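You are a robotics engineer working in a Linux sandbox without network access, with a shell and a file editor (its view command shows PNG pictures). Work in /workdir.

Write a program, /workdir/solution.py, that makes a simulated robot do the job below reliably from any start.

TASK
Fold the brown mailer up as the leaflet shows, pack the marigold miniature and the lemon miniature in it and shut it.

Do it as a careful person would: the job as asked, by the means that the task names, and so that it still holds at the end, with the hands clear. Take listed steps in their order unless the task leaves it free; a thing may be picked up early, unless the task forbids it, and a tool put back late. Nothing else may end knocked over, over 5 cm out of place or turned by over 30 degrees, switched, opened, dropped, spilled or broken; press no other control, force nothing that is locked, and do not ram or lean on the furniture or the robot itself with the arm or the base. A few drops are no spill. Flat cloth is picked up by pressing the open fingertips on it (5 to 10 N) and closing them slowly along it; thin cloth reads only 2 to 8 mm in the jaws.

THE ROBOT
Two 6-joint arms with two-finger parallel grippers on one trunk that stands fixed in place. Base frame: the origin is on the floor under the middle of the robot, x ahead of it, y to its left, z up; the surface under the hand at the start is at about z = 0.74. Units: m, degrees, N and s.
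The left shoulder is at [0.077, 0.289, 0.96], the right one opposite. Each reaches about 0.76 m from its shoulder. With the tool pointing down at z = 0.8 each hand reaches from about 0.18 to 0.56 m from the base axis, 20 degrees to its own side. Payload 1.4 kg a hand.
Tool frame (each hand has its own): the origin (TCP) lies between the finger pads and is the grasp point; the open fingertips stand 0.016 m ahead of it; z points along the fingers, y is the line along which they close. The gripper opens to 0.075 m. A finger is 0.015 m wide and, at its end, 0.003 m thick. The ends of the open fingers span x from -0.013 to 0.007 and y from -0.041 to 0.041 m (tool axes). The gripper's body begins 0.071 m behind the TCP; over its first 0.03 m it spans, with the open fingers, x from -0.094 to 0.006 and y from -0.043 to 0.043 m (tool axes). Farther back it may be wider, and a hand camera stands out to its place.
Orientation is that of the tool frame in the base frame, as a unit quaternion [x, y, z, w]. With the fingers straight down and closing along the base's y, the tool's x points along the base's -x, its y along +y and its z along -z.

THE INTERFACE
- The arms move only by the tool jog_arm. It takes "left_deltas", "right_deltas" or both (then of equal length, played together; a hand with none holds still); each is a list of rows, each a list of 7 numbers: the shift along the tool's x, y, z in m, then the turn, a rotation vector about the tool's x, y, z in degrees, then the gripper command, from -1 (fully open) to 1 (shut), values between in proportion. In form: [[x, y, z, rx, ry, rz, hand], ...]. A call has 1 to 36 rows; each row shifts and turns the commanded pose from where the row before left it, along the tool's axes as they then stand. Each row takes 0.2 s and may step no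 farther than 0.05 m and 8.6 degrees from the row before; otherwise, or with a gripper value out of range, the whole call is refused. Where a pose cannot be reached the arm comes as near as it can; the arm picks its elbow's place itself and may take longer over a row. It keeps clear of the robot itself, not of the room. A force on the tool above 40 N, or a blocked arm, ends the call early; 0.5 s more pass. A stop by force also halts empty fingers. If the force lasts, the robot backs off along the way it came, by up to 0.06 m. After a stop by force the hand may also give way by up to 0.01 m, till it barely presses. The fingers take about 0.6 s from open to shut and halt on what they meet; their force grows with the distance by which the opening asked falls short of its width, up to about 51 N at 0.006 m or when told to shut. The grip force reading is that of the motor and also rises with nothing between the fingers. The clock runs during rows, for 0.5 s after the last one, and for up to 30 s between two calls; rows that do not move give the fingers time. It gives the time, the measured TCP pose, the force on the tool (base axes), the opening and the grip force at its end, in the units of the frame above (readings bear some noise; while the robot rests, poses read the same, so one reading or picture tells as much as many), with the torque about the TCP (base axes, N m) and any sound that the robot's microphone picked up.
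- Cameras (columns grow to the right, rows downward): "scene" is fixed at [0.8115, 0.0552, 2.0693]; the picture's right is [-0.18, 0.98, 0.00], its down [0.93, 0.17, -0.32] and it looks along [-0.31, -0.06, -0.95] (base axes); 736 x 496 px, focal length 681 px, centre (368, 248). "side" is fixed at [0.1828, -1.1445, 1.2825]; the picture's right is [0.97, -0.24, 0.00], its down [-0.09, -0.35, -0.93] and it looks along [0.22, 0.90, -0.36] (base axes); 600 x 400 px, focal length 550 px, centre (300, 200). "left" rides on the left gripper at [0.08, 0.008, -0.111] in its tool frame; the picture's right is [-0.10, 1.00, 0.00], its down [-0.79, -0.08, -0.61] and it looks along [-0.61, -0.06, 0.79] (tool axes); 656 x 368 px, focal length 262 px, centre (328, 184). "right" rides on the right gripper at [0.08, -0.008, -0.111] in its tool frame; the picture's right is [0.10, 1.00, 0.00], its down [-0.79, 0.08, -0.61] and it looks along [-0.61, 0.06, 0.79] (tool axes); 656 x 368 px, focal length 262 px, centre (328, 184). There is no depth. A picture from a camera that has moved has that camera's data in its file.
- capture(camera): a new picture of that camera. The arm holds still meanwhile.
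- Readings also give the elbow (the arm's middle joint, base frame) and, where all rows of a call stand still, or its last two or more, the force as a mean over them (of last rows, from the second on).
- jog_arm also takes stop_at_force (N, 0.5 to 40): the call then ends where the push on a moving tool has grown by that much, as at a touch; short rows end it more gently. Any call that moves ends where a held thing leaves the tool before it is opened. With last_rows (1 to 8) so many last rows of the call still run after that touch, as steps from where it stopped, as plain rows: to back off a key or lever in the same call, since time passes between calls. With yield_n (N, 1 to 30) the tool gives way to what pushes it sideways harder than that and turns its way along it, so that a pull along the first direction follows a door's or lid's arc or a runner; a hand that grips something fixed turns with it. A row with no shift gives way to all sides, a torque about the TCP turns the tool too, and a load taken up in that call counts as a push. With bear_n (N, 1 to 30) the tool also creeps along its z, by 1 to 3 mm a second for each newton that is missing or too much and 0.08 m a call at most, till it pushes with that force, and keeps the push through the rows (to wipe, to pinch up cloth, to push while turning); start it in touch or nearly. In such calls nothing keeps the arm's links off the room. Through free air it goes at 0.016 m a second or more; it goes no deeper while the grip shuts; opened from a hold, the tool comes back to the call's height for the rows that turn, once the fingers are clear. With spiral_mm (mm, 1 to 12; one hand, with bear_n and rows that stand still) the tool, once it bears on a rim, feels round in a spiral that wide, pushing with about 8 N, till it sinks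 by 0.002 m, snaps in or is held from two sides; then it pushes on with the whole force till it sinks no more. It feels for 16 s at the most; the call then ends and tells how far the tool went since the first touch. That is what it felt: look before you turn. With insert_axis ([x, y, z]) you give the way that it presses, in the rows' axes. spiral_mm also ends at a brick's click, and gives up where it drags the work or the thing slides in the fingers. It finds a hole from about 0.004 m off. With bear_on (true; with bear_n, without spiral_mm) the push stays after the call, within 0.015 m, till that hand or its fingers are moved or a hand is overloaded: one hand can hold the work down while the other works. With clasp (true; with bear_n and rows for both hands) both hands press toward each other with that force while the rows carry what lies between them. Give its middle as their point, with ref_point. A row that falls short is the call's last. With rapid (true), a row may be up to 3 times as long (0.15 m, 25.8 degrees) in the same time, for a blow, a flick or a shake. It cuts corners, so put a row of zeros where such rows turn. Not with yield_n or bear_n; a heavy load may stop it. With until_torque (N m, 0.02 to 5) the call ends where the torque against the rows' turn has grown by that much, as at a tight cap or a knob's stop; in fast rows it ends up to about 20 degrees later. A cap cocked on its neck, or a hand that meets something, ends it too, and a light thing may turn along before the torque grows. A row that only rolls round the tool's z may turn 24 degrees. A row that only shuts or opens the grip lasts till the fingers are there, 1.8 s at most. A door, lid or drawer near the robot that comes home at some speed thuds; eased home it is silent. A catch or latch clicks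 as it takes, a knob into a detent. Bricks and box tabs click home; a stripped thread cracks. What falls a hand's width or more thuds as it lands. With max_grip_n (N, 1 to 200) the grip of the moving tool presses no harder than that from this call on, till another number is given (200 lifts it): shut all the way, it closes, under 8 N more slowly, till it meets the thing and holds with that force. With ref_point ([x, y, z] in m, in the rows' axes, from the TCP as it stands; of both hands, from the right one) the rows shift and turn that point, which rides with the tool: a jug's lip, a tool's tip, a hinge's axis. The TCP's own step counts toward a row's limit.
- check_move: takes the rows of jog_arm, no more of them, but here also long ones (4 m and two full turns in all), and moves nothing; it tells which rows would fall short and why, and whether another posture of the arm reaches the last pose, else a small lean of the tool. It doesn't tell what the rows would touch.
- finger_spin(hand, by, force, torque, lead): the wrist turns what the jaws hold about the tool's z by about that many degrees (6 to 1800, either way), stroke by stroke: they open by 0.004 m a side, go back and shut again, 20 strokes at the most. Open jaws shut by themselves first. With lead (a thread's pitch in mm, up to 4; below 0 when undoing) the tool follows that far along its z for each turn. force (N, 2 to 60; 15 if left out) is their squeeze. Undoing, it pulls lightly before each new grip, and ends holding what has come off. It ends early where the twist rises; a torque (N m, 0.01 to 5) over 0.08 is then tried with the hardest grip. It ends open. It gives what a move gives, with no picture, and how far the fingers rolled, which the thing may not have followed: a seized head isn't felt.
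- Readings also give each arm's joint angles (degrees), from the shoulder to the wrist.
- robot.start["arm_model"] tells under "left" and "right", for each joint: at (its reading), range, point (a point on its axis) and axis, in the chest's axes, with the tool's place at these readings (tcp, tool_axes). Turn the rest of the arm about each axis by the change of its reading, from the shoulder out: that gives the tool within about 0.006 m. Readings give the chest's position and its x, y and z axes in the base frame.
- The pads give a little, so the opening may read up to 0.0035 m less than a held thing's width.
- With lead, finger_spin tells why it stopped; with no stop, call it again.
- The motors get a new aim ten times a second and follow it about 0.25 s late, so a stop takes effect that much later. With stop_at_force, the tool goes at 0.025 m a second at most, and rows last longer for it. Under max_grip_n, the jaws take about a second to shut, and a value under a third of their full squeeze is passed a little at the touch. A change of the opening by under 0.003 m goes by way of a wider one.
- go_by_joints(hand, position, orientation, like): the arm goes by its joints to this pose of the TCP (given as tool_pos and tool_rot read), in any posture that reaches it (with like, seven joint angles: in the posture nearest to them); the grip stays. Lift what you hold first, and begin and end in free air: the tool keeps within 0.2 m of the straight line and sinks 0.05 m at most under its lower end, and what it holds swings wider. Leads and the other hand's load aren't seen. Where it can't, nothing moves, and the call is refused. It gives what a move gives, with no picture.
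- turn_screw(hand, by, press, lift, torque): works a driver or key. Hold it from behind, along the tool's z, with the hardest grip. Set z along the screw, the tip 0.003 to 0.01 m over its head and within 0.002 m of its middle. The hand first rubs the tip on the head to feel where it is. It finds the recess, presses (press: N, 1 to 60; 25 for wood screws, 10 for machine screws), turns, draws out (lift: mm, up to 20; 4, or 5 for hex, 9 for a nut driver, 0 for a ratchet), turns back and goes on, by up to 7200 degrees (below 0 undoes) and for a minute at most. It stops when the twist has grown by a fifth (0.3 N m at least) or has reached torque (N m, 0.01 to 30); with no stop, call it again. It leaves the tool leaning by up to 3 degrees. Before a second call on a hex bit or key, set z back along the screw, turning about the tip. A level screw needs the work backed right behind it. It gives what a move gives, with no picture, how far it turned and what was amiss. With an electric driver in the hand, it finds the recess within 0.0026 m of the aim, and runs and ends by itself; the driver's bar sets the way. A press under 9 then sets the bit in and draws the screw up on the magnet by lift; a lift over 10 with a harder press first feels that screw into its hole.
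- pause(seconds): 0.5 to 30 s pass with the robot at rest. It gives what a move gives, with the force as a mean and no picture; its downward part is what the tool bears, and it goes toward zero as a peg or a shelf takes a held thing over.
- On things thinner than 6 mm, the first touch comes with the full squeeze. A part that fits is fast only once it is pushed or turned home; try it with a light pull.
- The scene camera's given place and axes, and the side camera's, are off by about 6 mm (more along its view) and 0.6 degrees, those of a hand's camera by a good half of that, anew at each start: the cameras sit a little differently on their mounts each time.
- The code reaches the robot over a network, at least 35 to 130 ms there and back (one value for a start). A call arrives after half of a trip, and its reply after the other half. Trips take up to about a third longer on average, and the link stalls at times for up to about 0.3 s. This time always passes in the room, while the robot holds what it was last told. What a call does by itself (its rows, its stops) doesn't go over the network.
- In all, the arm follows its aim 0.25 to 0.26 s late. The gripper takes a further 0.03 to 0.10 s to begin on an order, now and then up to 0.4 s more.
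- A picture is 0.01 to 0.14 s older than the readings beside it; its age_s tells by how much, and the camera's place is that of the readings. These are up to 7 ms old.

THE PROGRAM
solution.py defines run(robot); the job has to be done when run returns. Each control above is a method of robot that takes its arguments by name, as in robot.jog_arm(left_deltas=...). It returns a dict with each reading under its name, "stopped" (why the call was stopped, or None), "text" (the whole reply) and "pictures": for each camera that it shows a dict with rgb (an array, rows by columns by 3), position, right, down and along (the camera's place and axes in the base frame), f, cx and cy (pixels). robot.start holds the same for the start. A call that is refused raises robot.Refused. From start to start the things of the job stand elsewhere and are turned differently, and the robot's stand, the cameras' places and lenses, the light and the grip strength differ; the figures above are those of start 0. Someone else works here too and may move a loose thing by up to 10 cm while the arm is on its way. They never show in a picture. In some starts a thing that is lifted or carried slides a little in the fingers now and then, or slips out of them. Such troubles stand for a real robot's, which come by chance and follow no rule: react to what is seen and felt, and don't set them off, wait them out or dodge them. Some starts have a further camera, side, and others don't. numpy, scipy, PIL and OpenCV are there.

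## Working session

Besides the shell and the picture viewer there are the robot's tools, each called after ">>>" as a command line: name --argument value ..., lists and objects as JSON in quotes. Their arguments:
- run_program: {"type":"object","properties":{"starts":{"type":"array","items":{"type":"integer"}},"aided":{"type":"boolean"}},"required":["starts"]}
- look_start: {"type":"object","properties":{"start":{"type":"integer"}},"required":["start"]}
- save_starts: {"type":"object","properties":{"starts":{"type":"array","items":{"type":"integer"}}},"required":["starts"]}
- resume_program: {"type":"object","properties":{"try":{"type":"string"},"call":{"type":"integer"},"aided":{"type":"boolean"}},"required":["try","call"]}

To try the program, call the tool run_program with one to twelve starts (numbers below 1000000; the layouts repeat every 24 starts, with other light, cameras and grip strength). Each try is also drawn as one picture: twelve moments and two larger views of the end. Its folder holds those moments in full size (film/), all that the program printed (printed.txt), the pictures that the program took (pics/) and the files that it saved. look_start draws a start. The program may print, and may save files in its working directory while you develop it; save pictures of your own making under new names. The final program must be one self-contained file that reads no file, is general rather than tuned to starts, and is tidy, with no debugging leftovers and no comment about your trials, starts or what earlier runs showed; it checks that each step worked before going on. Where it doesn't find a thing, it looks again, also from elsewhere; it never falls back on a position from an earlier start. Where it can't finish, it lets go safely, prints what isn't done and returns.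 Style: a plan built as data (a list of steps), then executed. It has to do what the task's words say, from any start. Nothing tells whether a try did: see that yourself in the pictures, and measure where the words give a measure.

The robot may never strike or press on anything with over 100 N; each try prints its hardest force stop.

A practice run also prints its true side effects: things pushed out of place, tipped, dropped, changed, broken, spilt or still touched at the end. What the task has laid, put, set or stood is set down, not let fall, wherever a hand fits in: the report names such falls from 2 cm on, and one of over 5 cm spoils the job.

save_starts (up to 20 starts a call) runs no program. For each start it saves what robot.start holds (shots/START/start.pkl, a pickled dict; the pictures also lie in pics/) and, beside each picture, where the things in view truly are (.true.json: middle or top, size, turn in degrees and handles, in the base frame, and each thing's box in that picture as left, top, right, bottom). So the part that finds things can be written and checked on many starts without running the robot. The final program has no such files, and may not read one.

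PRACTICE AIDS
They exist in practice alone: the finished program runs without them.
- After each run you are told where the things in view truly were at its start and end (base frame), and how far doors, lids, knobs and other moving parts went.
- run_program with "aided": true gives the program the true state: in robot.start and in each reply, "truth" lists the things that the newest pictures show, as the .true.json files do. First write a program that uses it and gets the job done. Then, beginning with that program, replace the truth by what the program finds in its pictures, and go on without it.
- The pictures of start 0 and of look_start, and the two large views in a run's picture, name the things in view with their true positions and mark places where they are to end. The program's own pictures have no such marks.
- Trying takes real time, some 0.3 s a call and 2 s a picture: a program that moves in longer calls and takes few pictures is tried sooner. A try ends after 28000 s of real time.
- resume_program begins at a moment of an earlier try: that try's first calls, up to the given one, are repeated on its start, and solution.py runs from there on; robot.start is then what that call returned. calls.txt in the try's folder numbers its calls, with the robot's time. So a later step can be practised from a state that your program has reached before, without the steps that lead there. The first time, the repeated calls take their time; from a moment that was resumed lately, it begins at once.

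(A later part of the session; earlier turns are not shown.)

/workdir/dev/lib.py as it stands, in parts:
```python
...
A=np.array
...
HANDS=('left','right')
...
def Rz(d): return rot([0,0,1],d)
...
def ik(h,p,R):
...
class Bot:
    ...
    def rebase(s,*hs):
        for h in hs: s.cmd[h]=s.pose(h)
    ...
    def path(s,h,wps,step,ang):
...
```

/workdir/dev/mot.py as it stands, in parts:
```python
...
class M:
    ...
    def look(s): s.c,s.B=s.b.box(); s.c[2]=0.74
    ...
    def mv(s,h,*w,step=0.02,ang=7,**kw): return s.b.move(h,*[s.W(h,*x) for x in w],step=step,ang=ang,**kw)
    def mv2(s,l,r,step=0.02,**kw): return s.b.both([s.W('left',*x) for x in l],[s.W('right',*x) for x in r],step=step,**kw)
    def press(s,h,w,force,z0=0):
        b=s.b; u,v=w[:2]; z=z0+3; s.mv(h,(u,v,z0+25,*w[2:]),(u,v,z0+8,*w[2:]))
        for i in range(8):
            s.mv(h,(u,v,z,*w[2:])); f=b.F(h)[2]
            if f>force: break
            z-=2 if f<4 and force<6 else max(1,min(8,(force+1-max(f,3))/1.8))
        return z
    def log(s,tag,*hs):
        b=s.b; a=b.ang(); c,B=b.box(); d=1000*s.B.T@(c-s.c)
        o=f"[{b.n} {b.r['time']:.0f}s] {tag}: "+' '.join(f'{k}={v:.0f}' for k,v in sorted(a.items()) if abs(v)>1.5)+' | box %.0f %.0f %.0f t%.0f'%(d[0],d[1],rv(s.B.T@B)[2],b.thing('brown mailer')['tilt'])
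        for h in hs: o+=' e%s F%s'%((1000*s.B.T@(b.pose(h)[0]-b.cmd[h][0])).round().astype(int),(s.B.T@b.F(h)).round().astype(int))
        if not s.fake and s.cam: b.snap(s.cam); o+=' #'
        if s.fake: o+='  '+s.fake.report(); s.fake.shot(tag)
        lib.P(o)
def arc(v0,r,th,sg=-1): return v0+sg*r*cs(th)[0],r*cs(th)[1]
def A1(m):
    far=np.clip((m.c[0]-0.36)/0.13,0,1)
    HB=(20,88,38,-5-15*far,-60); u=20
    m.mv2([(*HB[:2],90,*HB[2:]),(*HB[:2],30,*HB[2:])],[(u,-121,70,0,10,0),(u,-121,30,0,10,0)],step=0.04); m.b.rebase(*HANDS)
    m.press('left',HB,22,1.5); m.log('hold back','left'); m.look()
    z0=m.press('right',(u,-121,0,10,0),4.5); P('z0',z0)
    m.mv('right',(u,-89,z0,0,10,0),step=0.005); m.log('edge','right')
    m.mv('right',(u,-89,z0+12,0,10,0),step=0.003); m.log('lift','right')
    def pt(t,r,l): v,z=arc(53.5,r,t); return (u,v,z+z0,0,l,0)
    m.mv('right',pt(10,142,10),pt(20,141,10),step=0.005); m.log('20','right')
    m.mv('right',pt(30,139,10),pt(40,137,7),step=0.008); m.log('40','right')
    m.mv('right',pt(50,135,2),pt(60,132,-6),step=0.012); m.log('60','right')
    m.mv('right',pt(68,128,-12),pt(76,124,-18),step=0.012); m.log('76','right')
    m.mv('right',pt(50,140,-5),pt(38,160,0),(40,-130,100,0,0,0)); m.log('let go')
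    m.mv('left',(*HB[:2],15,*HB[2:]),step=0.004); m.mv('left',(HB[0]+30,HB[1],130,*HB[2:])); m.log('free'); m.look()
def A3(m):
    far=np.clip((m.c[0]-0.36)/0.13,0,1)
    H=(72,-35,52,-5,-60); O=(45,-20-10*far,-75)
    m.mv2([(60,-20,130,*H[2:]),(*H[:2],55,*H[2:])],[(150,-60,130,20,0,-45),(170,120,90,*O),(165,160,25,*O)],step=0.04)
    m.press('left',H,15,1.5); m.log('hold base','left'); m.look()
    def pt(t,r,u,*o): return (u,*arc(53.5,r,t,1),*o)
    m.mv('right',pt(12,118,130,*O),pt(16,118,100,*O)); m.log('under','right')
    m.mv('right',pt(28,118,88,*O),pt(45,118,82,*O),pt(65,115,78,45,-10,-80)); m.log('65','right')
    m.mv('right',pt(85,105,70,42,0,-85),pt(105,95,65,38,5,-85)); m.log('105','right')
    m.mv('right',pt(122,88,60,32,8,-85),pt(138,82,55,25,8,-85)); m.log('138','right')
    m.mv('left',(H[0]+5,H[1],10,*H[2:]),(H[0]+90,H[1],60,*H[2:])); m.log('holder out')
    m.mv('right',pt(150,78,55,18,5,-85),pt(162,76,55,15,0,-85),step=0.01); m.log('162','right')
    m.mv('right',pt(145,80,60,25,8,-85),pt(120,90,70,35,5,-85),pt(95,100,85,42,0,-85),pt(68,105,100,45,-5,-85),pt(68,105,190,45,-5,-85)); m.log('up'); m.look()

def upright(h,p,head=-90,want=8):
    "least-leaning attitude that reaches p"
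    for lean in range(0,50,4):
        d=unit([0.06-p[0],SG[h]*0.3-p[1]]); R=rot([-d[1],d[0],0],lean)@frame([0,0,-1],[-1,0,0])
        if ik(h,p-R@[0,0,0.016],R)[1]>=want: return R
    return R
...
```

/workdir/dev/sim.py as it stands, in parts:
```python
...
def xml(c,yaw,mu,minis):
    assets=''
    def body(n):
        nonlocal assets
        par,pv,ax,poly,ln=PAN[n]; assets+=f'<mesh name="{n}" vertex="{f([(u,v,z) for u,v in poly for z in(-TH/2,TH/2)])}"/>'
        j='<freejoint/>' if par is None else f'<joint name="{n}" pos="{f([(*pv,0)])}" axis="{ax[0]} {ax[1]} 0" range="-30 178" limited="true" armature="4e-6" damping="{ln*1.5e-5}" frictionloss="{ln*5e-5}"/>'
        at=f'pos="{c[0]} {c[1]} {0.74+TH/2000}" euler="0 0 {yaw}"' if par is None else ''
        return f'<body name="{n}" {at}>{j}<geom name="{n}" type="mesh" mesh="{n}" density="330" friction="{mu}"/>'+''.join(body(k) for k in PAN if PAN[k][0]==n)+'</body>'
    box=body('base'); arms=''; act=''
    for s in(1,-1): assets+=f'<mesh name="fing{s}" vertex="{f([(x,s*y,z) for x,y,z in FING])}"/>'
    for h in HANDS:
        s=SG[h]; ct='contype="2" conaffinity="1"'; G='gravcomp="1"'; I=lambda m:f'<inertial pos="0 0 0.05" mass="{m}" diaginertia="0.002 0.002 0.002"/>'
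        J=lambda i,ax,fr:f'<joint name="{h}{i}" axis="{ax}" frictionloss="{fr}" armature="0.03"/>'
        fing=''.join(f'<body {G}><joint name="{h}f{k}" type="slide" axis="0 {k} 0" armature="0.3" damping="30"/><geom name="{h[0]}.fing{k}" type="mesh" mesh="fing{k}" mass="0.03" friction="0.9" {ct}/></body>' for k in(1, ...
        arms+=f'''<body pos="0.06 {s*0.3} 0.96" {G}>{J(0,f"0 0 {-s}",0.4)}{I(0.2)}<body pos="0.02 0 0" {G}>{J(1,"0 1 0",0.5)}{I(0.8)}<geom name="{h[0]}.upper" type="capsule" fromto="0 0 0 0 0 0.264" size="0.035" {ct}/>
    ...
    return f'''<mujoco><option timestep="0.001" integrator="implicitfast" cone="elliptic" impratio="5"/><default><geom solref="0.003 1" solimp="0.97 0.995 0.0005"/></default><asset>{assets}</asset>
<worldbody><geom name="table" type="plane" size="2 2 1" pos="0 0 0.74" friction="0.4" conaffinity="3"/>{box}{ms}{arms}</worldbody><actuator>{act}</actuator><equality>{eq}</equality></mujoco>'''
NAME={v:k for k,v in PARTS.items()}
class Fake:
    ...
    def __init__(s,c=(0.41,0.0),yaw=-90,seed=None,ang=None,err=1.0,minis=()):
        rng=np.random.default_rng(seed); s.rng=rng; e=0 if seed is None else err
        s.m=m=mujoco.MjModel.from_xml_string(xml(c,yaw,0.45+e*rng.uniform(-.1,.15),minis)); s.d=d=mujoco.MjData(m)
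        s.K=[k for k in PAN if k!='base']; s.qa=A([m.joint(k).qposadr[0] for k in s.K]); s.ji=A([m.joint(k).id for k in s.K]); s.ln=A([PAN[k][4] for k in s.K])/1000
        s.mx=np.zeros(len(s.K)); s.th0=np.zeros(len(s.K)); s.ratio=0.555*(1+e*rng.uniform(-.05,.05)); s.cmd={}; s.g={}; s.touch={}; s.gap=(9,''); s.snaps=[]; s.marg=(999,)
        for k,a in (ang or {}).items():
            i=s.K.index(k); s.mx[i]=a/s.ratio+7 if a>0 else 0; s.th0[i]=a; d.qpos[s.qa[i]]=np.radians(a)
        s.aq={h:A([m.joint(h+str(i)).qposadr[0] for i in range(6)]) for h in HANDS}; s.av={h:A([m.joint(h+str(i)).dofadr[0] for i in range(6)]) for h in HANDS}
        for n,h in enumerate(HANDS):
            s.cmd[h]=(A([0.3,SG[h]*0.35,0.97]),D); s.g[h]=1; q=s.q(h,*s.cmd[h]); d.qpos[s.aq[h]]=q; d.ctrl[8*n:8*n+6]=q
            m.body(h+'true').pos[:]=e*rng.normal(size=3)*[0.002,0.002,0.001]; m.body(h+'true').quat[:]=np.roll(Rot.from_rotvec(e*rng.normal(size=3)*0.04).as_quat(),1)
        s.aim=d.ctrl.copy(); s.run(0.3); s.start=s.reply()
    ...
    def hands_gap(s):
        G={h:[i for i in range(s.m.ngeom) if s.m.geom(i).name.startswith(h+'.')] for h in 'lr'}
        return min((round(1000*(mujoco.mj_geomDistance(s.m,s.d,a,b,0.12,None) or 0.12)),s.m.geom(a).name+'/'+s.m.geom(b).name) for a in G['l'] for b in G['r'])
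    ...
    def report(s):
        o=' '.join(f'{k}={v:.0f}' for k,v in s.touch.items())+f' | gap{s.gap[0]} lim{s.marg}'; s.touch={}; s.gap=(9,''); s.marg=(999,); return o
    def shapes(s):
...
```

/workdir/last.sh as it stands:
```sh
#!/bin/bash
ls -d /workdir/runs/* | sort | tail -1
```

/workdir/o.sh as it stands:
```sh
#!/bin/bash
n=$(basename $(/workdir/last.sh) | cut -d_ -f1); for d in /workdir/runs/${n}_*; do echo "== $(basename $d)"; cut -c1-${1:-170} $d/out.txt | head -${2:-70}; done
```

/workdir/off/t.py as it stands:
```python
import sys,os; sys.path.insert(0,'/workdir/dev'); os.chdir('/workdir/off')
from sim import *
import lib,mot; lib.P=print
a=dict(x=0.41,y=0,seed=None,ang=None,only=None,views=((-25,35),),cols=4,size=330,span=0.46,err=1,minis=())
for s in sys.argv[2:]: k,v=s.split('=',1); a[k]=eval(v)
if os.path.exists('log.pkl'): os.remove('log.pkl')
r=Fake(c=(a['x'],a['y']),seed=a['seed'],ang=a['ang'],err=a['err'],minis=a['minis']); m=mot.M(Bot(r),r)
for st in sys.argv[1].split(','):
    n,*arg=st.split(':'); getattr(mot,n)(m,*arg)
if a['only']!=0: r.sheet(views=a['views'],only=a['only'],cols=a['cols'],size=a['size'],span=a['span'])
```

View /workdir/v/a.jpg

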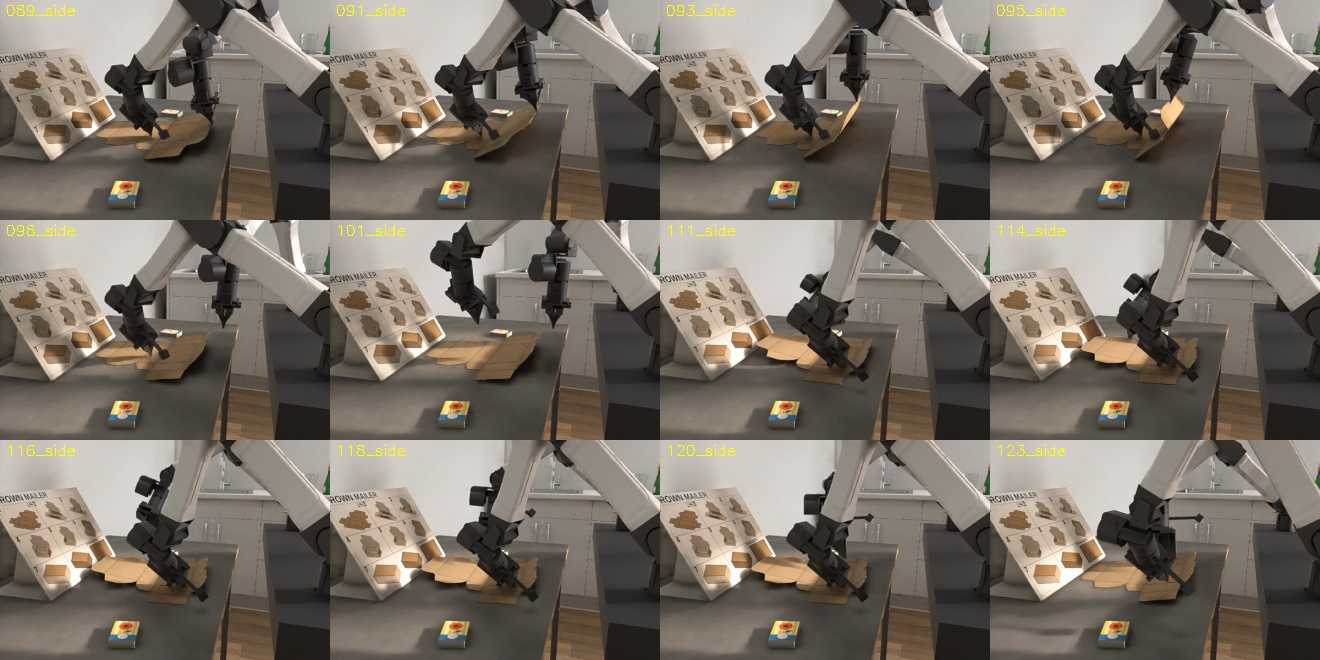

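```bash
cd /workdir
sed -i 's/range="-30 178"/range="0 178"/; s/friction="0.9" {ct}/friction="0.8" {ct}/; s/friction="0.4" conaffinity/friction="0.7" conaffinity/; s/0.45+e\*rng.uniform(-.1,.15)/0.5+e*rng.uniform(-.1,.15)/' dev/sim.py
cat > off/blk.py <<'E'
import sys; sys.path.insert(0,'/workdir/dev')
from mot import *
import itertools
def pts():
    P={}
    P['slab']=A([[x,y,z] for x in np.linspace(-94,6,6) for y in np.linspace(-43,43,5) for z in(-71,-101)])
    P['motor']=A([[-44+33*np.cos(a),33*np.sin(a),z] for a in np.arange(12)*.52 for z in(-105,-140,-180)])
    P['cam']=A([[x,y,z] for x in(74,98) for y in(-4,20) for z in(-107,-131)])
    P['fing']=A([[x0*t+(-7)*(1-t) if x0<0 else 6,y,16-87*t] for t in np.linspace(.2,1,5) for x0 in(-90,6) for y in(-7,7)])
    return P
class Q(M):
    def __init__(s,x): s.c=A([x,0,0.74]); s.B=Rz(-90)
if __name__=='__main__':
  for x in(0.38,0.47):
    m=Q(x)
    for u,v,lu,lv,hd in itertools.product((20,),(88,),(38,50),(-10,-22,-32),(0,30,55)):
        p,R,g=m.W('left',u,v,0,lu,lv,hd); best=(999,'')
        low=999
        for k,V in pts().items():
            W=((p+V@R.T/1000-m.c)@m.B)*1000; dv=53.5-W[:,1]; r=np.hypot(dv,W[:,2]); a=np.degrees(np.arctan2(W[:,2],dv)); ok=(r<107)&(abs(W[:,0])<202)|(r<160)&(abs(W[:,0])<138)
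            if k!='fing': low=min(low,W[:,2].min())
            if ok.any(): i=np.argmin(np.where(ok,a,999)); best=min(best,(round(a[i]),k,round(r[i]),round(W[i,0])))
        print(x,(u,v,lu,lv,hd),'margin',round(ik('left',p,R)[1]),'low',round(low),best)
E
python off/blk.py
```

```text
0.38 (20, 88, 38, -10, 0) margin 60 low 35 (69, 'slab', 61, -76)
0.38 (20, 88, 38, -10, 30) margin 35 low 45 (54, 'slab', 112, -21)
0.38 (20, 88, 38, -10, 55) margin 9 low 40 (38, 'slab', 102, -53)
0.38 (20, 88, 38, -22, 0) margin 60 low 28 (52, 'slab', 56, -72)
0.38 (20, 88, 38, -22, 30) margin 37 low 35 (40, 'slab', 107, -15)
0.38 (20, 88, 38, -22, 55) margin 12 low 33 (23, 'slab', 100, -45)
0.38 (20, 88, 38, -32, 0) margin 52 low 20 (36, 'slab', 54, -68)
0.38 (20, 88, 38, -32, 30) margin 38 low 24 (29, 'slab', 103, -9)
0.38 (20, 88, 38, -32, 55) margin 13 low 17 (10, 'slab', 100, -38)
0.38 (20, 88, 50, -10, 0) margin 49 low 2 (65, 'slab', 48, -87)
0.38 (20, 88, 50, -10, 30) margin 36 low 18 (53, 'slab', 110, -42)
0.38 (20, 88, 50, -10, 55) margin 11 low 22 (34, 'slab', 97, -67)
0.38 (20, 88, 50, -22, 0) margin 55 low -3 (-150, 'cam', 6, -175)
0.38 (20, 88, 50, -22, 30) margin 40 low 19 (39, 'slab', 106, -33)
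0.38 (20, 88, 50, -22, 55) margin 15 low 15 (19, 'slab', 97, -57)
0.38 (20, 88, 50, -32, 0) margin 38 low -10 (-68, 'cam', 11, -172)
0.38 (20, 88, 50, -32, 30) margin 33 low 9 (17, 'slab', 31, -93)
0.38 (20, 88, 50, -32, 55) margin 16 low 7 (6, 'slab', 98, -48)
0.47 (20, 88, 38, -10, 0) margin 57 low 35 (69, 'slab', 61, -76)
0.47 (20, 88, 38, -10, 30) margin 29 low 45 (54, 'slab', 112, -21)
0.47 (20, 88, 38, -10, 55) margin 4 low 40 (38, 'slab', 102, -53)
0.47 (20, 88, 38, -22, 0) margin 62 low 28 (52, 'slab', 56, -72)
0.47 (20, 88, 38, -22, 30) margin 32 low 35 (40, 'slab', 107, -15)
0.47 (20, 88, 38, -22, 55) margin 7 low 33 (23, 'slab', 100, -45)
0.47 (20, 88, 38, -32, 0) margin 63 low 20 (36, 'slab', 54, -68)
0.47 (20, 88, 38, -32, 30) margin 34 low 24 (29, 'slab', 103, -9)
0.47 (20, 88, 38, -32, 55) margin 8 low 17 (10, 'slab', 100, -38)
0.47 (20, 88, 50, -10, 0) margin 46 low 2 (65, 'slab', 48, -87)
0.47 (20, 88, 50, -10, 30) margin 31 low 18 (53, 'slab', 110, -42)
0.47 (20, 88, 50, -10, 55) margin 6 low 22 (34, 'slab', 97, -67)
0.47 (20, 88, 50, -22, 0) margin 53 low -3 (-150, 'cam', 6, -175)
0.47 (20, 88, 50, -22, 30) margin 35 low 19 (39, 'slab', 106, -33)
0.47 (20, 88, 50, -22, 55) margin 10 low 15 (19, 'slab', 97, -57)
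0.47 (20, 88, 50, -32, 0) margin 55 low -10 (-68, 'cam', 11, -172)
0.47 (20, 88, 50, -32, 30) margin 37 low 9 (17, 'slab', 31, -93)
0.47 (20, 88, 50, -32, 55) margin 12 low 7 (6, 'slab', 98, -48)
```

```bash
cd /workdir; python - <<'E'
s=open('dev/mot.py').read()
i=s.index('def A1'); j=s.index('def upright')
s=s[:i]+'''def A1(m):
    HB=(20,88,38,-12,20); u=30
    m.mv2([(*HB[:2],90,*HB[2:]),(*HB[:2],30,*HB[2:])],[(u,-121,70,0,10,0),(u,-121,30,0,10,0)],step=0.04); m.b.rebase(*HANDS)
    m.press('left',HB,22,1.5); m.log('hold back','left'); m.look()
    z0=m.press('right',(u,-121,0,10,0),4.5); P('z0',z0)
    m.mv('right',(u,-89,z0,0,10,0),step=0.005); m.log('edge','right')
    m.mv('right',(u,-89,z0+12,0,10,0),step=0.003); m.log('lift','right')
    def pt(t,r,l): v,z=arc(53.5,r,t); return (u,v,z+z0,0,l,0)
    m.mv('right',pt(10,142,10),pt(20,141,10),step=0.005); m.log('20','right')
    m.mv('right',pt(30,140,10),pt(40,140,7),step=0.008); m.log('40','right')
    m.mv('right',pt(50,140,2),pt(60,140,-4),step=0.012); m.log('60','right')
    m.mv('right',(u,5,130,0,-10,0),(u,27,120,0,-18,0),step=0.012); m.log('F60','right')
    m.mv('right',(u,40,110,0,-22,0),step=0.012); m.log('F80','right')
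    m.mv('right',(u,0,122,0,-12,0),(u,-50,115,0,-5,0),(40,-110,125,0,-5,0)); m.log('let go')
    m.mv('left',(*HB[:2],15,*HB[2:]),step=0.004); m.mv('left',(HB[0]+30,HB[1],130,*HB[2:])); m.log('free'); m.look()
def A3(m,U=92):
    far=np.clip((m.c[0]-0.36)/0.13,0,1)
    H=(72,-25,52,-5,-60); O=(45,-20-10*far,-75)
    m.mv2([(60,-20,130,*H[2:]),(*H[:2],65,*H[2:])],[(150,-60,130,20,0,-45),(175,120,90,*O),(165,165,30,*O)],step=0.04); m.b.rebase(*HANDS)
    m.press('left',H,18,1.5); m.log('hold base','left'); m.look()
    def pt(t,r,u,*o): return (u,*arc(53.5,r,t,1),*o)
    m.mv('right',(150,165,12,*O),(U+8,165,12,*O)); m.log('under','right')
    m.mv('right',pt(20,115,U,*O),pt(35,115,U-5,*O)); m.log('35','right')
    m.mv('right',pt(50,115,U-8,*O),pt(65,112,U-12,45,-10,-80)); m.log('65','right')
    m.mv('right',pt(85,105,70,42,0,-85),pt(105,95,60,38,5,-85)); m.log('105','right')
    m.mv('right',pt(122,88,55,32,8,-85),pt(138,82,50,25,8,-85)); m.log('138','right')
    m.mv('left',(H[0]+5,H[1],10,*H[2:]),(H[0]+90,H[1],60,*H[2:])); m.log('holder out')
    m.mv('right',pt(150,78,50,18,5,-85),pt(162,76,50,15,0,-85),step=0.01); m.log('162','right')
    m.mv('right',pt(145,80,60,25,8,-85),pt(120,90,70,35,5,-85),pt(95,100,85,42,0,-85),pt(68,105,100,45,-5,-85),pt(68,105,190,45,-5,-85)); m.log('up'); m.look()

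'''+s[j:]
open('dev/mot.py','w').write(s)
E
sed -i 's/^import lib,mot; lib.P=print/import lib,mot; lib.P=mot.P=print/' off/t.py
python off/t.py A1 only=0 2>&1 | cut -c1-200;  python off/t.py A3 "ang={'B':24,'F':35}" "only=[1,2,3,4,5,6,7,8]" 2>&1 | cut -c1-200
```

```text
[10 11s] hold back:  | box 1 2 -0 t0 e[10 11 19] F[-5 -7 21]  l.f:B=20 | gap5 lim(15, 'l', -9, 3, 103, 73, 90, -9)
z0 -3
[16 17s] edge:  | box 0 1 0 t0 e[ -2 -19   3] F[  4 -10   6]  l.f:B=19 r.f:table=12 r.f:F=5 | gap12 lim(37, 'r', 50, 43, 91, 50, 82, -40)
[17 18s] lift: B=2 | box 0 1 0 t2 e[ -2 -18  -1] F[ 0 -6 -1]  r.f:table=4 r.f:F=8 l.f:B=12 | gap9 lim(36, 'r', 46, 49, 84, 52, 82, -43)
[18 20s] 20:  | box 0 1 0 t0 e[-2  0 -1] F[ 0 -1 -1]  r.f:F=6 l.f:B=12 | gap-3 lim(28, 'r', 45, 47, 79, 59, 82, -44)
[19 22s] 40:  | box 0 1 0 t0 e[-2  0 -1] F[ 0 -1 -1]  l.f:B=12 | gap-2 lim(21, 'r', 44, 45, 72, 66, 84, -45)
[20 24s] 60:  | box 0 1 0 t0 e[ 0 -2 -1] F[-2  2  0]  l.f:B=12 | gap9 lim(21, 'r', 44, 45, 71, 66, 85, -45)
[21 25s] F60:  | box 0 1 0 t0 e[ 0 -1 -1] F[-4  4  1]  l.f:B=12 | gap12 lim(25, 'r', 44, 41, 71, 62, 93, -46)
[22 26s] F80:  | box 0 1 0 t0 e[-1 -1  0] F[-1  1  2]  l.f:B=11 | gap9 lim(40, 'r', 44, 39, 78, 47, 102, -47)
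[23 28s] let go:  | box 0 1 0 t0  l.f:B=11 | gap9 lim(30, 'r', 47, 35, 82, 58, 93, -42)
[25 32s] free:  | box -2 -3 0 t0  l.f:B=11 | gap40 lim(39, 'l', 24, 30, 94, 25, 61, -78)
[10 11s] hold base: B=21 F=35 | box 2 -1 0 t0 e[ 8  3 20] F[-5 -1 18]  l.f:base=17 | gap120 lim(15, 'l', -9, 3, 103, 73, 90, -9)
[11 12s] under: B=21 F=35 | box -1 2 2 t0 e[12  7 -1] F[4 0 1]  l.f:base=20 r.f:rw=4 | gap120 lim(46, 'r', 1, 56, 81, 10, 47, 0)
[12 14s] 35: B=45 F=35 L=4 rw=11 | box -5 10 7 t0 e[10  8 -3] F[ 3  4 -2]  l.f:base=19 r.f:rw=4 | gap120 lim(49, 'r', 9, 57, 81, 4, 51, 6)
[13 15s] 65: B=55 F=35 L=4 lo=2 rw=55 | box -4 8 6 t2 e[ 7  6 -5] F[ 2 -5 -2]  l.f:base=18 r.f:rw=4 | gap120 lim(47, 'r', 11, 45, 81, 27, 49, 9)
[14 16s] 105: B=31 F=35 rw=53 | box -4 7 5 t0 e[-1  3 -1] F[0 2 0]  l.f:base=17 r.f:rw=5 l.slab:lw=2 | gap120 lim(41, 'r', 15, 47, 76, 46, 50, 13)
[15 18s] 138: B=34 F=35 rw=53 | box -4 7 5 t0 e[0 1 1] F[1 1 1]  l.f:base=16 | gap120 lim(39, 'r', 18, 47, 79, 48, 55, 14)
[16 20s] holder out: B=34 F=35 rw=53 | box -6 6 5 t0  l.f:base=15 | gap115 lim(36, 'l', 1, 31, 117, 21, 38, -24)
[17 21s] 162: B=34 F=35 rw=53 | box -6 6 5 t0 e[0 1 0] F[-1  5  0]   | gap120 lim(41, 'r', 24, 47, 82, 47, 65, 19)
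[18 25s] up: B=34 F=35 rw=53 | box -6 6 5 t0   | gap120 lim(34, 'r', -2, 52, 69, 54, 44, -5)
```

```bash
cd /workdir; sed -i "s/f' | gap{s.gap\[0\]} lim{s.marg}'/f' | gap{s.gap[0]}{\" \"+s.gap[1] if s.gap[0]<25 else \"\"} lim{s.marg[:2] if s.marg[0]>15 else s.marg}'/" dev/sim.py; python off/t.py A1 only=0 2>&1 | cut -c1-200 | sed 's/.*| gap/gap/' | tr '\n' ';';  python off/t.py A3 "ang={'B':24,'F':35}" "only=[1,2,3,4]" "views=((0,20),(-90,10))" span=0.36 size=300 >/dev/null
```

```text
gap5 l.slab/r.j5 lim(15, 'l', -9, 3, 103, 73, 90, -9);z0 -3;gap12 l.j4/r.j5 lim(37, 'r');gap9 l.j4/r.j5 lim(36, 'r');gap-3 l.j4/r.j5 lim(28, 'r');gap-2 l.fore/r.j5 lim(21, 'r');gap9 l.j4/r.slab lim(21, 'r');gap12 l.j4/r.slab lim(25, 'r');gap9 l.j4/r.slab lim(40, 'r');gap9 l.j4/r.slab lim(30, 'r');gap40 lim(39, 'l');
```

View /workdir/v/a.jpg

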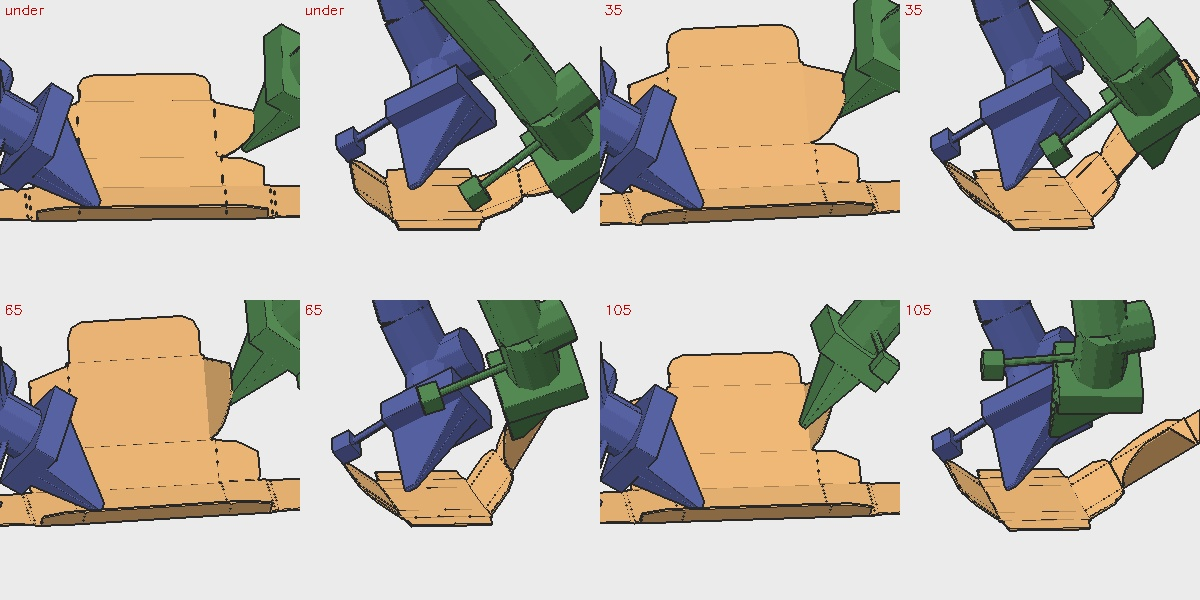

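```bash
cd /workdir; python - <<'E'
s=open('dev/mot.py').read()
i=s.index('def A3'); j=s.index('def upright')
s=s[:i]+'''def A3(m,U=70,lu=56,lv=-8,hd=-95,v0=160):
    far=np.clip((m.c[0]-0.41)/0.08,0,1); lv-=14*far
    H=(72,-25,52,-5,-70); O=(lu,lv,hd)
    m.mv2([(60,-20,130,*H[2:]),(*H[:2],65,*H[2:])],[(150,-60,130,20,0,-45),(175,120,90,*O),(165,v0,30,*O)],step=0.04); m.b.rebase(*HANDS)
    m.press('left',H,18,1.5); m.log('hold base','left'); m.look()
    def pt(t,r,u,*o): return (u,*arc(53.5,r,t,1),*o)
    r=v0-53.5
    m.mv('right',(150,v0,12,*O),(U+15,v0,12,*O)); m.log('under','right')
    m.mv('right',pt(15,r,U,*O),pt(30,r,U-5,*O)); m.log('30','right')
    m.mv('right',pt(45,r,U-10,lu,lv+4,hd),pt(65,r,U-15,lu-2,lv+10,hd)); m.log('65','right')
    m.mv('right',pt(85,100,55,50,lv+16,-90),pt(105,95,52,42,8,-88)); m.log('105','right')
    m.mv('right',pt(122,88,50,32,8,-85),pt(138,82,50,25,8,-85)); m.log('138','right')
    m.mv('left',(H[0]+5,H[1],10,*H[2:]),(H[0]+90,H[1],60,*H[2:])); m.log('holder out')
    m.mv('right',pt(150,78,50,18,5,-85),pt(162,76,50,15,0,-85),step=0.01); m.log('162','right')
    m.mv('right',pt(145,80,60,25,8,-85),pt(120,90,70,35,5,-85),pt(95,100,85,42,0,-85),pt(68,105,100,45,-5,-85),pt(68,105,190,45,-5,-85)); m.log('up'); m.look()

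'''+s[j:]
open('dev/mot.py','w').write(s)
E
sed -i 's/getattr(mot,n)(m,\*arg)/getattr(mot,n)(m,*[eval(x) if x[-1].isdigit() else x for x in arg])/' off/t.py
for B in 24 32; do echo B=$B; python off/t.py A3 "ang={'B':$B,'F':35}" only=0 2>&1 | cut -c1-190; done
```

```text
B=24
[10 11s] hold base: B=21 F=35 | box 2 -2 0 t0 e[ 7  2 20] F[-5  0 18]  l.f:base=17 | gap120 lim(15, 'l', -9, 3, 103, 73, 90, -9)
[11 13s] under: B=26 F=35 rw=2 | box -1 3 2 t0 e[ 6  0 -2] F[ 4  7 -1]  l.f:base=19 r.f:rw=3 | gap120 lim(15, 'r', -1, 78, 41, 50, 33, 8)
[12 14s] 30: B=47 F=35 L=4 lo=2 rw=11 | box -6 11 7 t2 e[ 7  3 -3] F[ 3  8 -2]  l.f:base=18 r.f:rw=4 | gap120 lim(26, 'r')
[13 16s] 65: B=74 F=35 L=6 rw=17 | box -7 11 8 t0 e[ 7  6 -3] F[ 2  3 -2]  l.f:base=18 r.f:rw=7 r.f:L=1 | gap120 lim(34, 'r')
[14 17s] 105: B=93 F=35 L=7 lw=-14 rw=17 | box 3 -7 -4 t0 e[ 7 11  5] F[ 3 11  4]  l.f:base=25 r.f:rw=2 r.f:L=18 l.slab:lw=12 | gap120 lim(33, 'r')
[15 18s] 138: B=108 F=35 L=-12 lw=-27 rw=17 | box 3 -9 -5 t0 e[ 5 34 16] F[ 3 14 14]  l.f:base=23 r.f:L=16 l.slab:lw=9 | gap120 lim(38, 'r')
[16 20s] holder out: B=64 F=35 lw=-12 rw=17 | box -44 -97 -37 t0  l.f:base=17 r.f:L=15 l.slab:lw=10 r.slab:T=0 | gap120 lim(36, 'l')
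[17 21s] 162: B=70 F=35 lw=-12 rw=17 | box -45 -98 -37 t0 e[ 0 -1  2] F[-1  5  0]  r.slab:T=1 r.slab:L=0 | gap120 lim(40, 'r')
[18 25s] up: B=52 F=35 L=-2 lw=-12 rw=17 | box -45 -98 -37 t0  r.slab:L=0 r.cam:rw=0 r.slab:T=1 | gap120 lim(33, 'r')
B=32
[10 11s] hold base: B=29 F=35 | box 2 1 0 t0 e[ 8  2 21] F[-4  0 17]  l.f:base=19 | gap120 lim(15, 'l', -9, 3, 103, 73, 90, -9)
[11 13s] under: B=32 F=35 | box 0 0 0 t0 e[ 2 -1 -1] F[ 2  8 -1]  l.f:base=18 r.f:rw=2 | gap120 lim(13, 'r', 0, 81, 39, 49, 33, 9)
[12 14s] 30: B=53 F=35 L=4 rw=6 | box -3 7 4 t0 e[ 5  2 -2] F[ 3  8 -1]  l.f:base=19 r.f:rw=4 | gap120 lim(23, 'r')
[13 16s] 65: B=72 F=35 L=8 rw=6 | box -3 7 5 t0 e[ 2  3 -1] F[ 0  2 -1]  l.f:base=19 r.f:rw=2 | gap120 lim(34, 'r')
[14 17s] 105: B=95 F=35 L=8 lw=-22 | box 1 -1 -1 t0 e[ 9 15  7] F[ 4 12  6]  l.f:base=18 r.f:rw=1 r.f:L=9 l.slab:lw=5 | gap120 lim(32, 'r')
[15 18s] 138: B=109 F=35 L=-12 lw=-29 | box 2 -5 -2 t0 e[ 6 39 17] F[ 4 15 14]  l.f:base=25 r.f:L=19 l.slab:lw=12 | gap120 lim(37, 'r')
[16 20s] holder out: B=62 F=35 lw=-13 | box -53 -101 -38 t0  l.f:base=20 r.f:L=15 l.slab:lw=9 r.slab:T=0 | gap120 lim(36, 'l')
[17 21s] 162: B=68 F=35 lw=-13 | box -53 -101 -38 t0 e[ 0 -1  2] F[-1  5  0]  r.slab:T=1 | gap120 lim(40, 'r')
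[18 25s] up: B=52 F=35 L=-2 lw=-13 | box -53 -101 -38 t0  r.slab:T=0 | gap120 lim(32, 'r')
```

```bash
cd /workdir; python - <<'E'
s=open('dev/mot.py').read()
s=s.replace("def A3(m,U=70,lu=56,lv=-8,hd=-95,v0=160):","def A3(m,U=70,lu=56,lv=-8,hd=-95,v0=160,hv=-30,hlv=0,hh=50):").replace("H=(72,-25,52,-5,-70); O=(lu","H=(72,hv,52,hlv,hh); O=(lu")
s=s.replace("m.mv('right',pt(122,88,50,32,8,-85),pt(138,82,50,25,8,-85)); m.log('138','right')","m.mv('right',pt(118,90,50,35,8,-85),pt(128,86,50,30,8,-85)); m.log('128','right')")
s=s.replace("m.mv('right',pt(150,78,50,18,5,-85),pt(162,76","m.mv('right',pt(140,80,50,24,8,-85),pt(150,78,50,18,5,-85),pt(162,76")
open('dev/mot.py','w').write(s)
E
python off/t.py A3 "ang={'B':28,'F':35}" "only=[4,5,6,7]" "views=((0,20),(90,10))" span=0.42 size=300 2>&1 | cut -c1-190
```

```text
[10 12s] hold base: B=25 F=35 | box 3 0 0 t0 e[10  7 18] F[-5 -2 17]  l.f:lfe=0 l.f:base=21 | gap120 lim(8, 'l', 19, 19, 131, 5, 42, -109)
[11 14s] under: B=29 F=35 | box 0 1 0 t0 e[ 5  0 -1] F[ 3  8 -1]  l.f:base=19 r.f:rw=3 | gap120 lim(15, 'r', -1, 78, 41, 50, 33, 7)
[12 15s] 30: B=49 F=35 L=4 lo=2 rw=8 | box -3 7 4 t1 e[ 8  3 -2] F[ 4  8 -1]  l.f:base=18 r.f:rw=3 | gap120 lim(25, 'r')
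[13 16s] 65: B=72 F=35 L=6 rw=15 | box -4 9 5 t0 e[ 7  5 -3] F[ 1  3 -2]  l.f:base=17 r.f:rw=3 r.f:L=2 | gap120 lim(34, 'r')
[14 18s] 105: B=111 F=35 L=6 rw=15 | box -4 7 5 t0 e[3 4 2] F[1 8 1]  l.f:base=14 r.f:L=3 r.f:rw=1 | gap120 lim(32, 'r')
[15 19s] 128: B=125 F=35 L=9 lw=-29 rw=15 | box -4 7 4 t0 e[ 5  9 10] F[4 7 9]  l.f:base=16 r.f:L=9 l.slab:lw=6 | gap120 lim(37, 'r')
   UNREACHABLE left (np.float64(-16.68081896531004), 6) [0.3794 0.1711 0.8099] [   3.   23.  132.   21.   38. -135.]
Traceback (most recent call last):
  File "/workdir/off/t.py", line 9, in <module>
    n,*arg=st.split(':'); getattr(mot,n)(m,*[eval(x) if x[-1].isdigit() else x for x in arg])
                          ~~~~~~~~~~~~~~^^^^^^^^^^^^^^^^^^^^^^^^^^^^^^^^^^^^^^^^^^^^^^^^^^^^^
  File "/workdir/dev/mot.py", line 59, in A3
    m.mv('left',(H[0]+5,H[1],10,*H[2:]),(H[0]+90,H[1],60,*H[2:])); m.log('holder out')
    ~~~~^^^^^^^^^^^^^^^^^^^^^^^^^^^^^^^^^^^^^^^^^^^^^^^^^^^^^^^^^
  File "/workdir/dev/mot.py", line 15, in mv
    def mv(s,h,*w,step=0.02,ang=7,**kw): return s.b.move(h,*[s.W(h,*x) for x in w],step=step,ang=ang,**kw)
                                                ~~~~~~~~^^^^^^^^^^^^^^^^^^^^^^^^^^^^^^^^^^^^^^^^^^^^^^^^^^
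  File "/workdir/dev/lib.py", line 96, in move
    def move(s,h,*wps,step=0.03,ang=7,**kw): return s.play({h:s.path(h,wps,step,ang)},**kw)
                                                    ~~~~~~^^^^^^^^^^^^^^^^^^^^^^^^^^^^^^^^^
  File "/workdir/dev/lib.py", line 83, in play
    if m[0]<0: P('   UNREACHABLE',h,m,v[m[1]][0],ik(h,*v[m[1]][:2])[0].round(0)); raise Halt
                                                                                  ^^^^^^^^^^
lib.Halt
```

View /workdir/v/a.jpg

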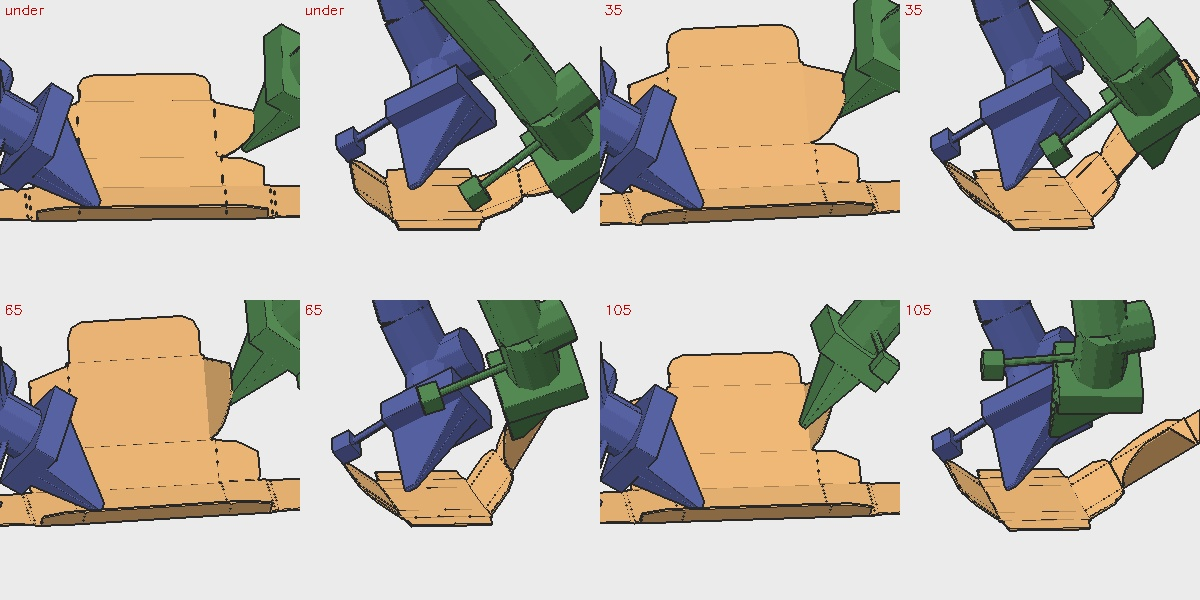

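```bash
cd /workdir; cat > off/kin.py <<'E'
import sys; sys.path.insert(0,'/workdir/dev'); sys.path.insert(0,'/workdir/off')
from sim import *
from mot import *
import itertools
from blk import Q,pts
K=Fake()
def setarm(h,p,R,g=1):
    q,mg=ik(h,p,R); q=q.copy(); q[4]-=90; K.d.qpos[K.aq[h]]=np.radians(q)
    for k in(1,-1): K.d.joint(f'{h}f{k}').qpos[0]=0.0375*(1-g)/2
    return mg
def gap(m,wl,wr):
    a=setarm('left',*m.W('left',*wl)); b=setarm('right',*m.W('right',*wr)); mujoco.mj_kinematics(K.m,K.d); return (*K.hands_gap(),round(a),round(b))
def block(m,w):
    p,R,g=m.W('left',*w); best=(999,''); low=999
    for k,V in pts().items():
        W=((p+V@R.T/1000-m.c)@m.B)*1000; dv=53.5-W[:,1]; r=np.hypot(dv,W[:,2]); a=np.degrees(np.arctan2(W[:,2],dv)); ok=(r<107)&(abs(W[:,0])<202)|(r<160)&(abs(W[:,0])<138)
        if k!='fing': low=min(low,W[:,2].min())
        if ok.any(): i=np.argmin(np.where(ok,a,999)); best=min(best,(round(a[i]),k,round(r[i]),round(W[i,0])))
    return best,round(low)
E
cat > off/k1.py <<'E'
from kin import *
out=[]
for hu,lu,lv,hd,u,rh,rl in itertools.product((20,),(38,44,50),(-12,-4,4),(0,20,35),(30,45),(-30,0),(0,15)):
    res=[]
    for x in(0.38,0.47):
        m=Q(x); H=(hu,88,0,lu,lv,hd)
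        for v,z,l,k in((-107,0,10,0),(-97,55,10,.3),(-69,103,7,.7),(-25,135,-4,1),(17,130,-18,1),(35,110,-22,1)): res.append(gap(m,H,(u,v,z,rl*k,l,rh)))
    b,low=block(m,H); out.append((min(r[0] for r in res),(hu,lu,lv,hd,u,rh,rl),min(r[2] for r in res),min(r[3] for r in res),b,low))
for o in sorted([o for o in out if o[5]>12 and min(o[2:4])>5],reverse=True)[:25]: print(o)
E
cd off; python k1.py
```

```text
(44, (20, 44, 4, 0, 45, 0, 15), 11, 23, (87, 'slab', 61, -86), 19)
(40, (20, 44, 4, 35, 45, 0, 15), 19, 23, (65, 'slab', 115, -45), 28)
(40, (20, 44, 4, 35, 45, 0, 0), 19, 12, (65, 'slab', 115, -45), 28)
(40, (20, 44, 4, 20, 45, 0, 15), 26, 23, (76, 'slab', 122, -29), 21)
(39, (20, 44, 4, 0, 45, -30, 15), 11, 21, (87, 'slab', 61, -86), 19)
(38, (20, 50, -4, 35, 45, 0, 15), 23, 23, (56, 'slab', 109, -50), 19)
(38, (20, 50, -4, 35, 45, 0, 0), 23, 12, (56, 'slab', 109, -50), 19)
(38, (20, 44, 4, 20, 30, 0, 15), 26, 22, (76, 'slab', 122, -29), 21)
(38, (20, 44, -4, 0, 45, 0, 15), 46, 23, (76, 'slab', 57, -84), 20)
(37, (20, 38, 4, 20, 45, 0, 15), 17, 23, (75, 'slab', 122, -17), 37)
(36, (20, 44, 4, 35, 30, 0, 15), 19, 22, (65, 'slab', 115, -45), 28)
(36, (20, 44, -4, 35, 45, 0, 15), 23, 23, (57, 'slab', 111, -40), 34)
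(35, (20, 50, -4, 35, 30, 0, 15), 23, 22, (56, 'slab', 109, -50), 19)
(33, (20, 44, 4, 0, 45, 0, 0), 11, 12, (87, 'slab', 61, -86), 19)
(33, (20, 38, 4, 35, 45, 0, 15), 19, 23, (66, 'slab', 117, -34), 42)
(32, (20, 44, 4, 0, 45, -30, 0), 11, 9, (87, 'slab', 61, -86), 19)
(32, (20, 44, 4, 0, 30, 0, 15), 11, 22, (87, 'slab', 61, -86), 19)
(32, (20, 44, 4, 0, 30, -30, 15), 11, 19, (87, 'slab', 61, -86), 19)
(32, (20, 44, -4, 35, 45, 0, 0), 23, 12, (57, 'slab', 111, -40), 34)
(32, (20, 44, -12, 0, 45, 0, 15), 53, 23, (64, 'slab', 54, -81), 18)
(31, (20, 50, -4, 35, 30, 0, 0), 23, 10, (56, 'slab', 109, -50), 19)
(31, (20, 44, -4, 35, 30, 0, 15), 23, 22, (57, 'slab', 111, -40), 34)
(31, (20, 38, 4, 35, 45, 0, 0), 19, 12, (66, 'slab', 117, -34), 42)
(31, (20, 38, -4, 35, 45, 0, 15), 22, 23, (57, 'slab', 113, -30), 48)
(30, (20, 50, -4, 35, 45, -30, 15), 23, 21, (56, 'slab', 109, -50), 19)
```

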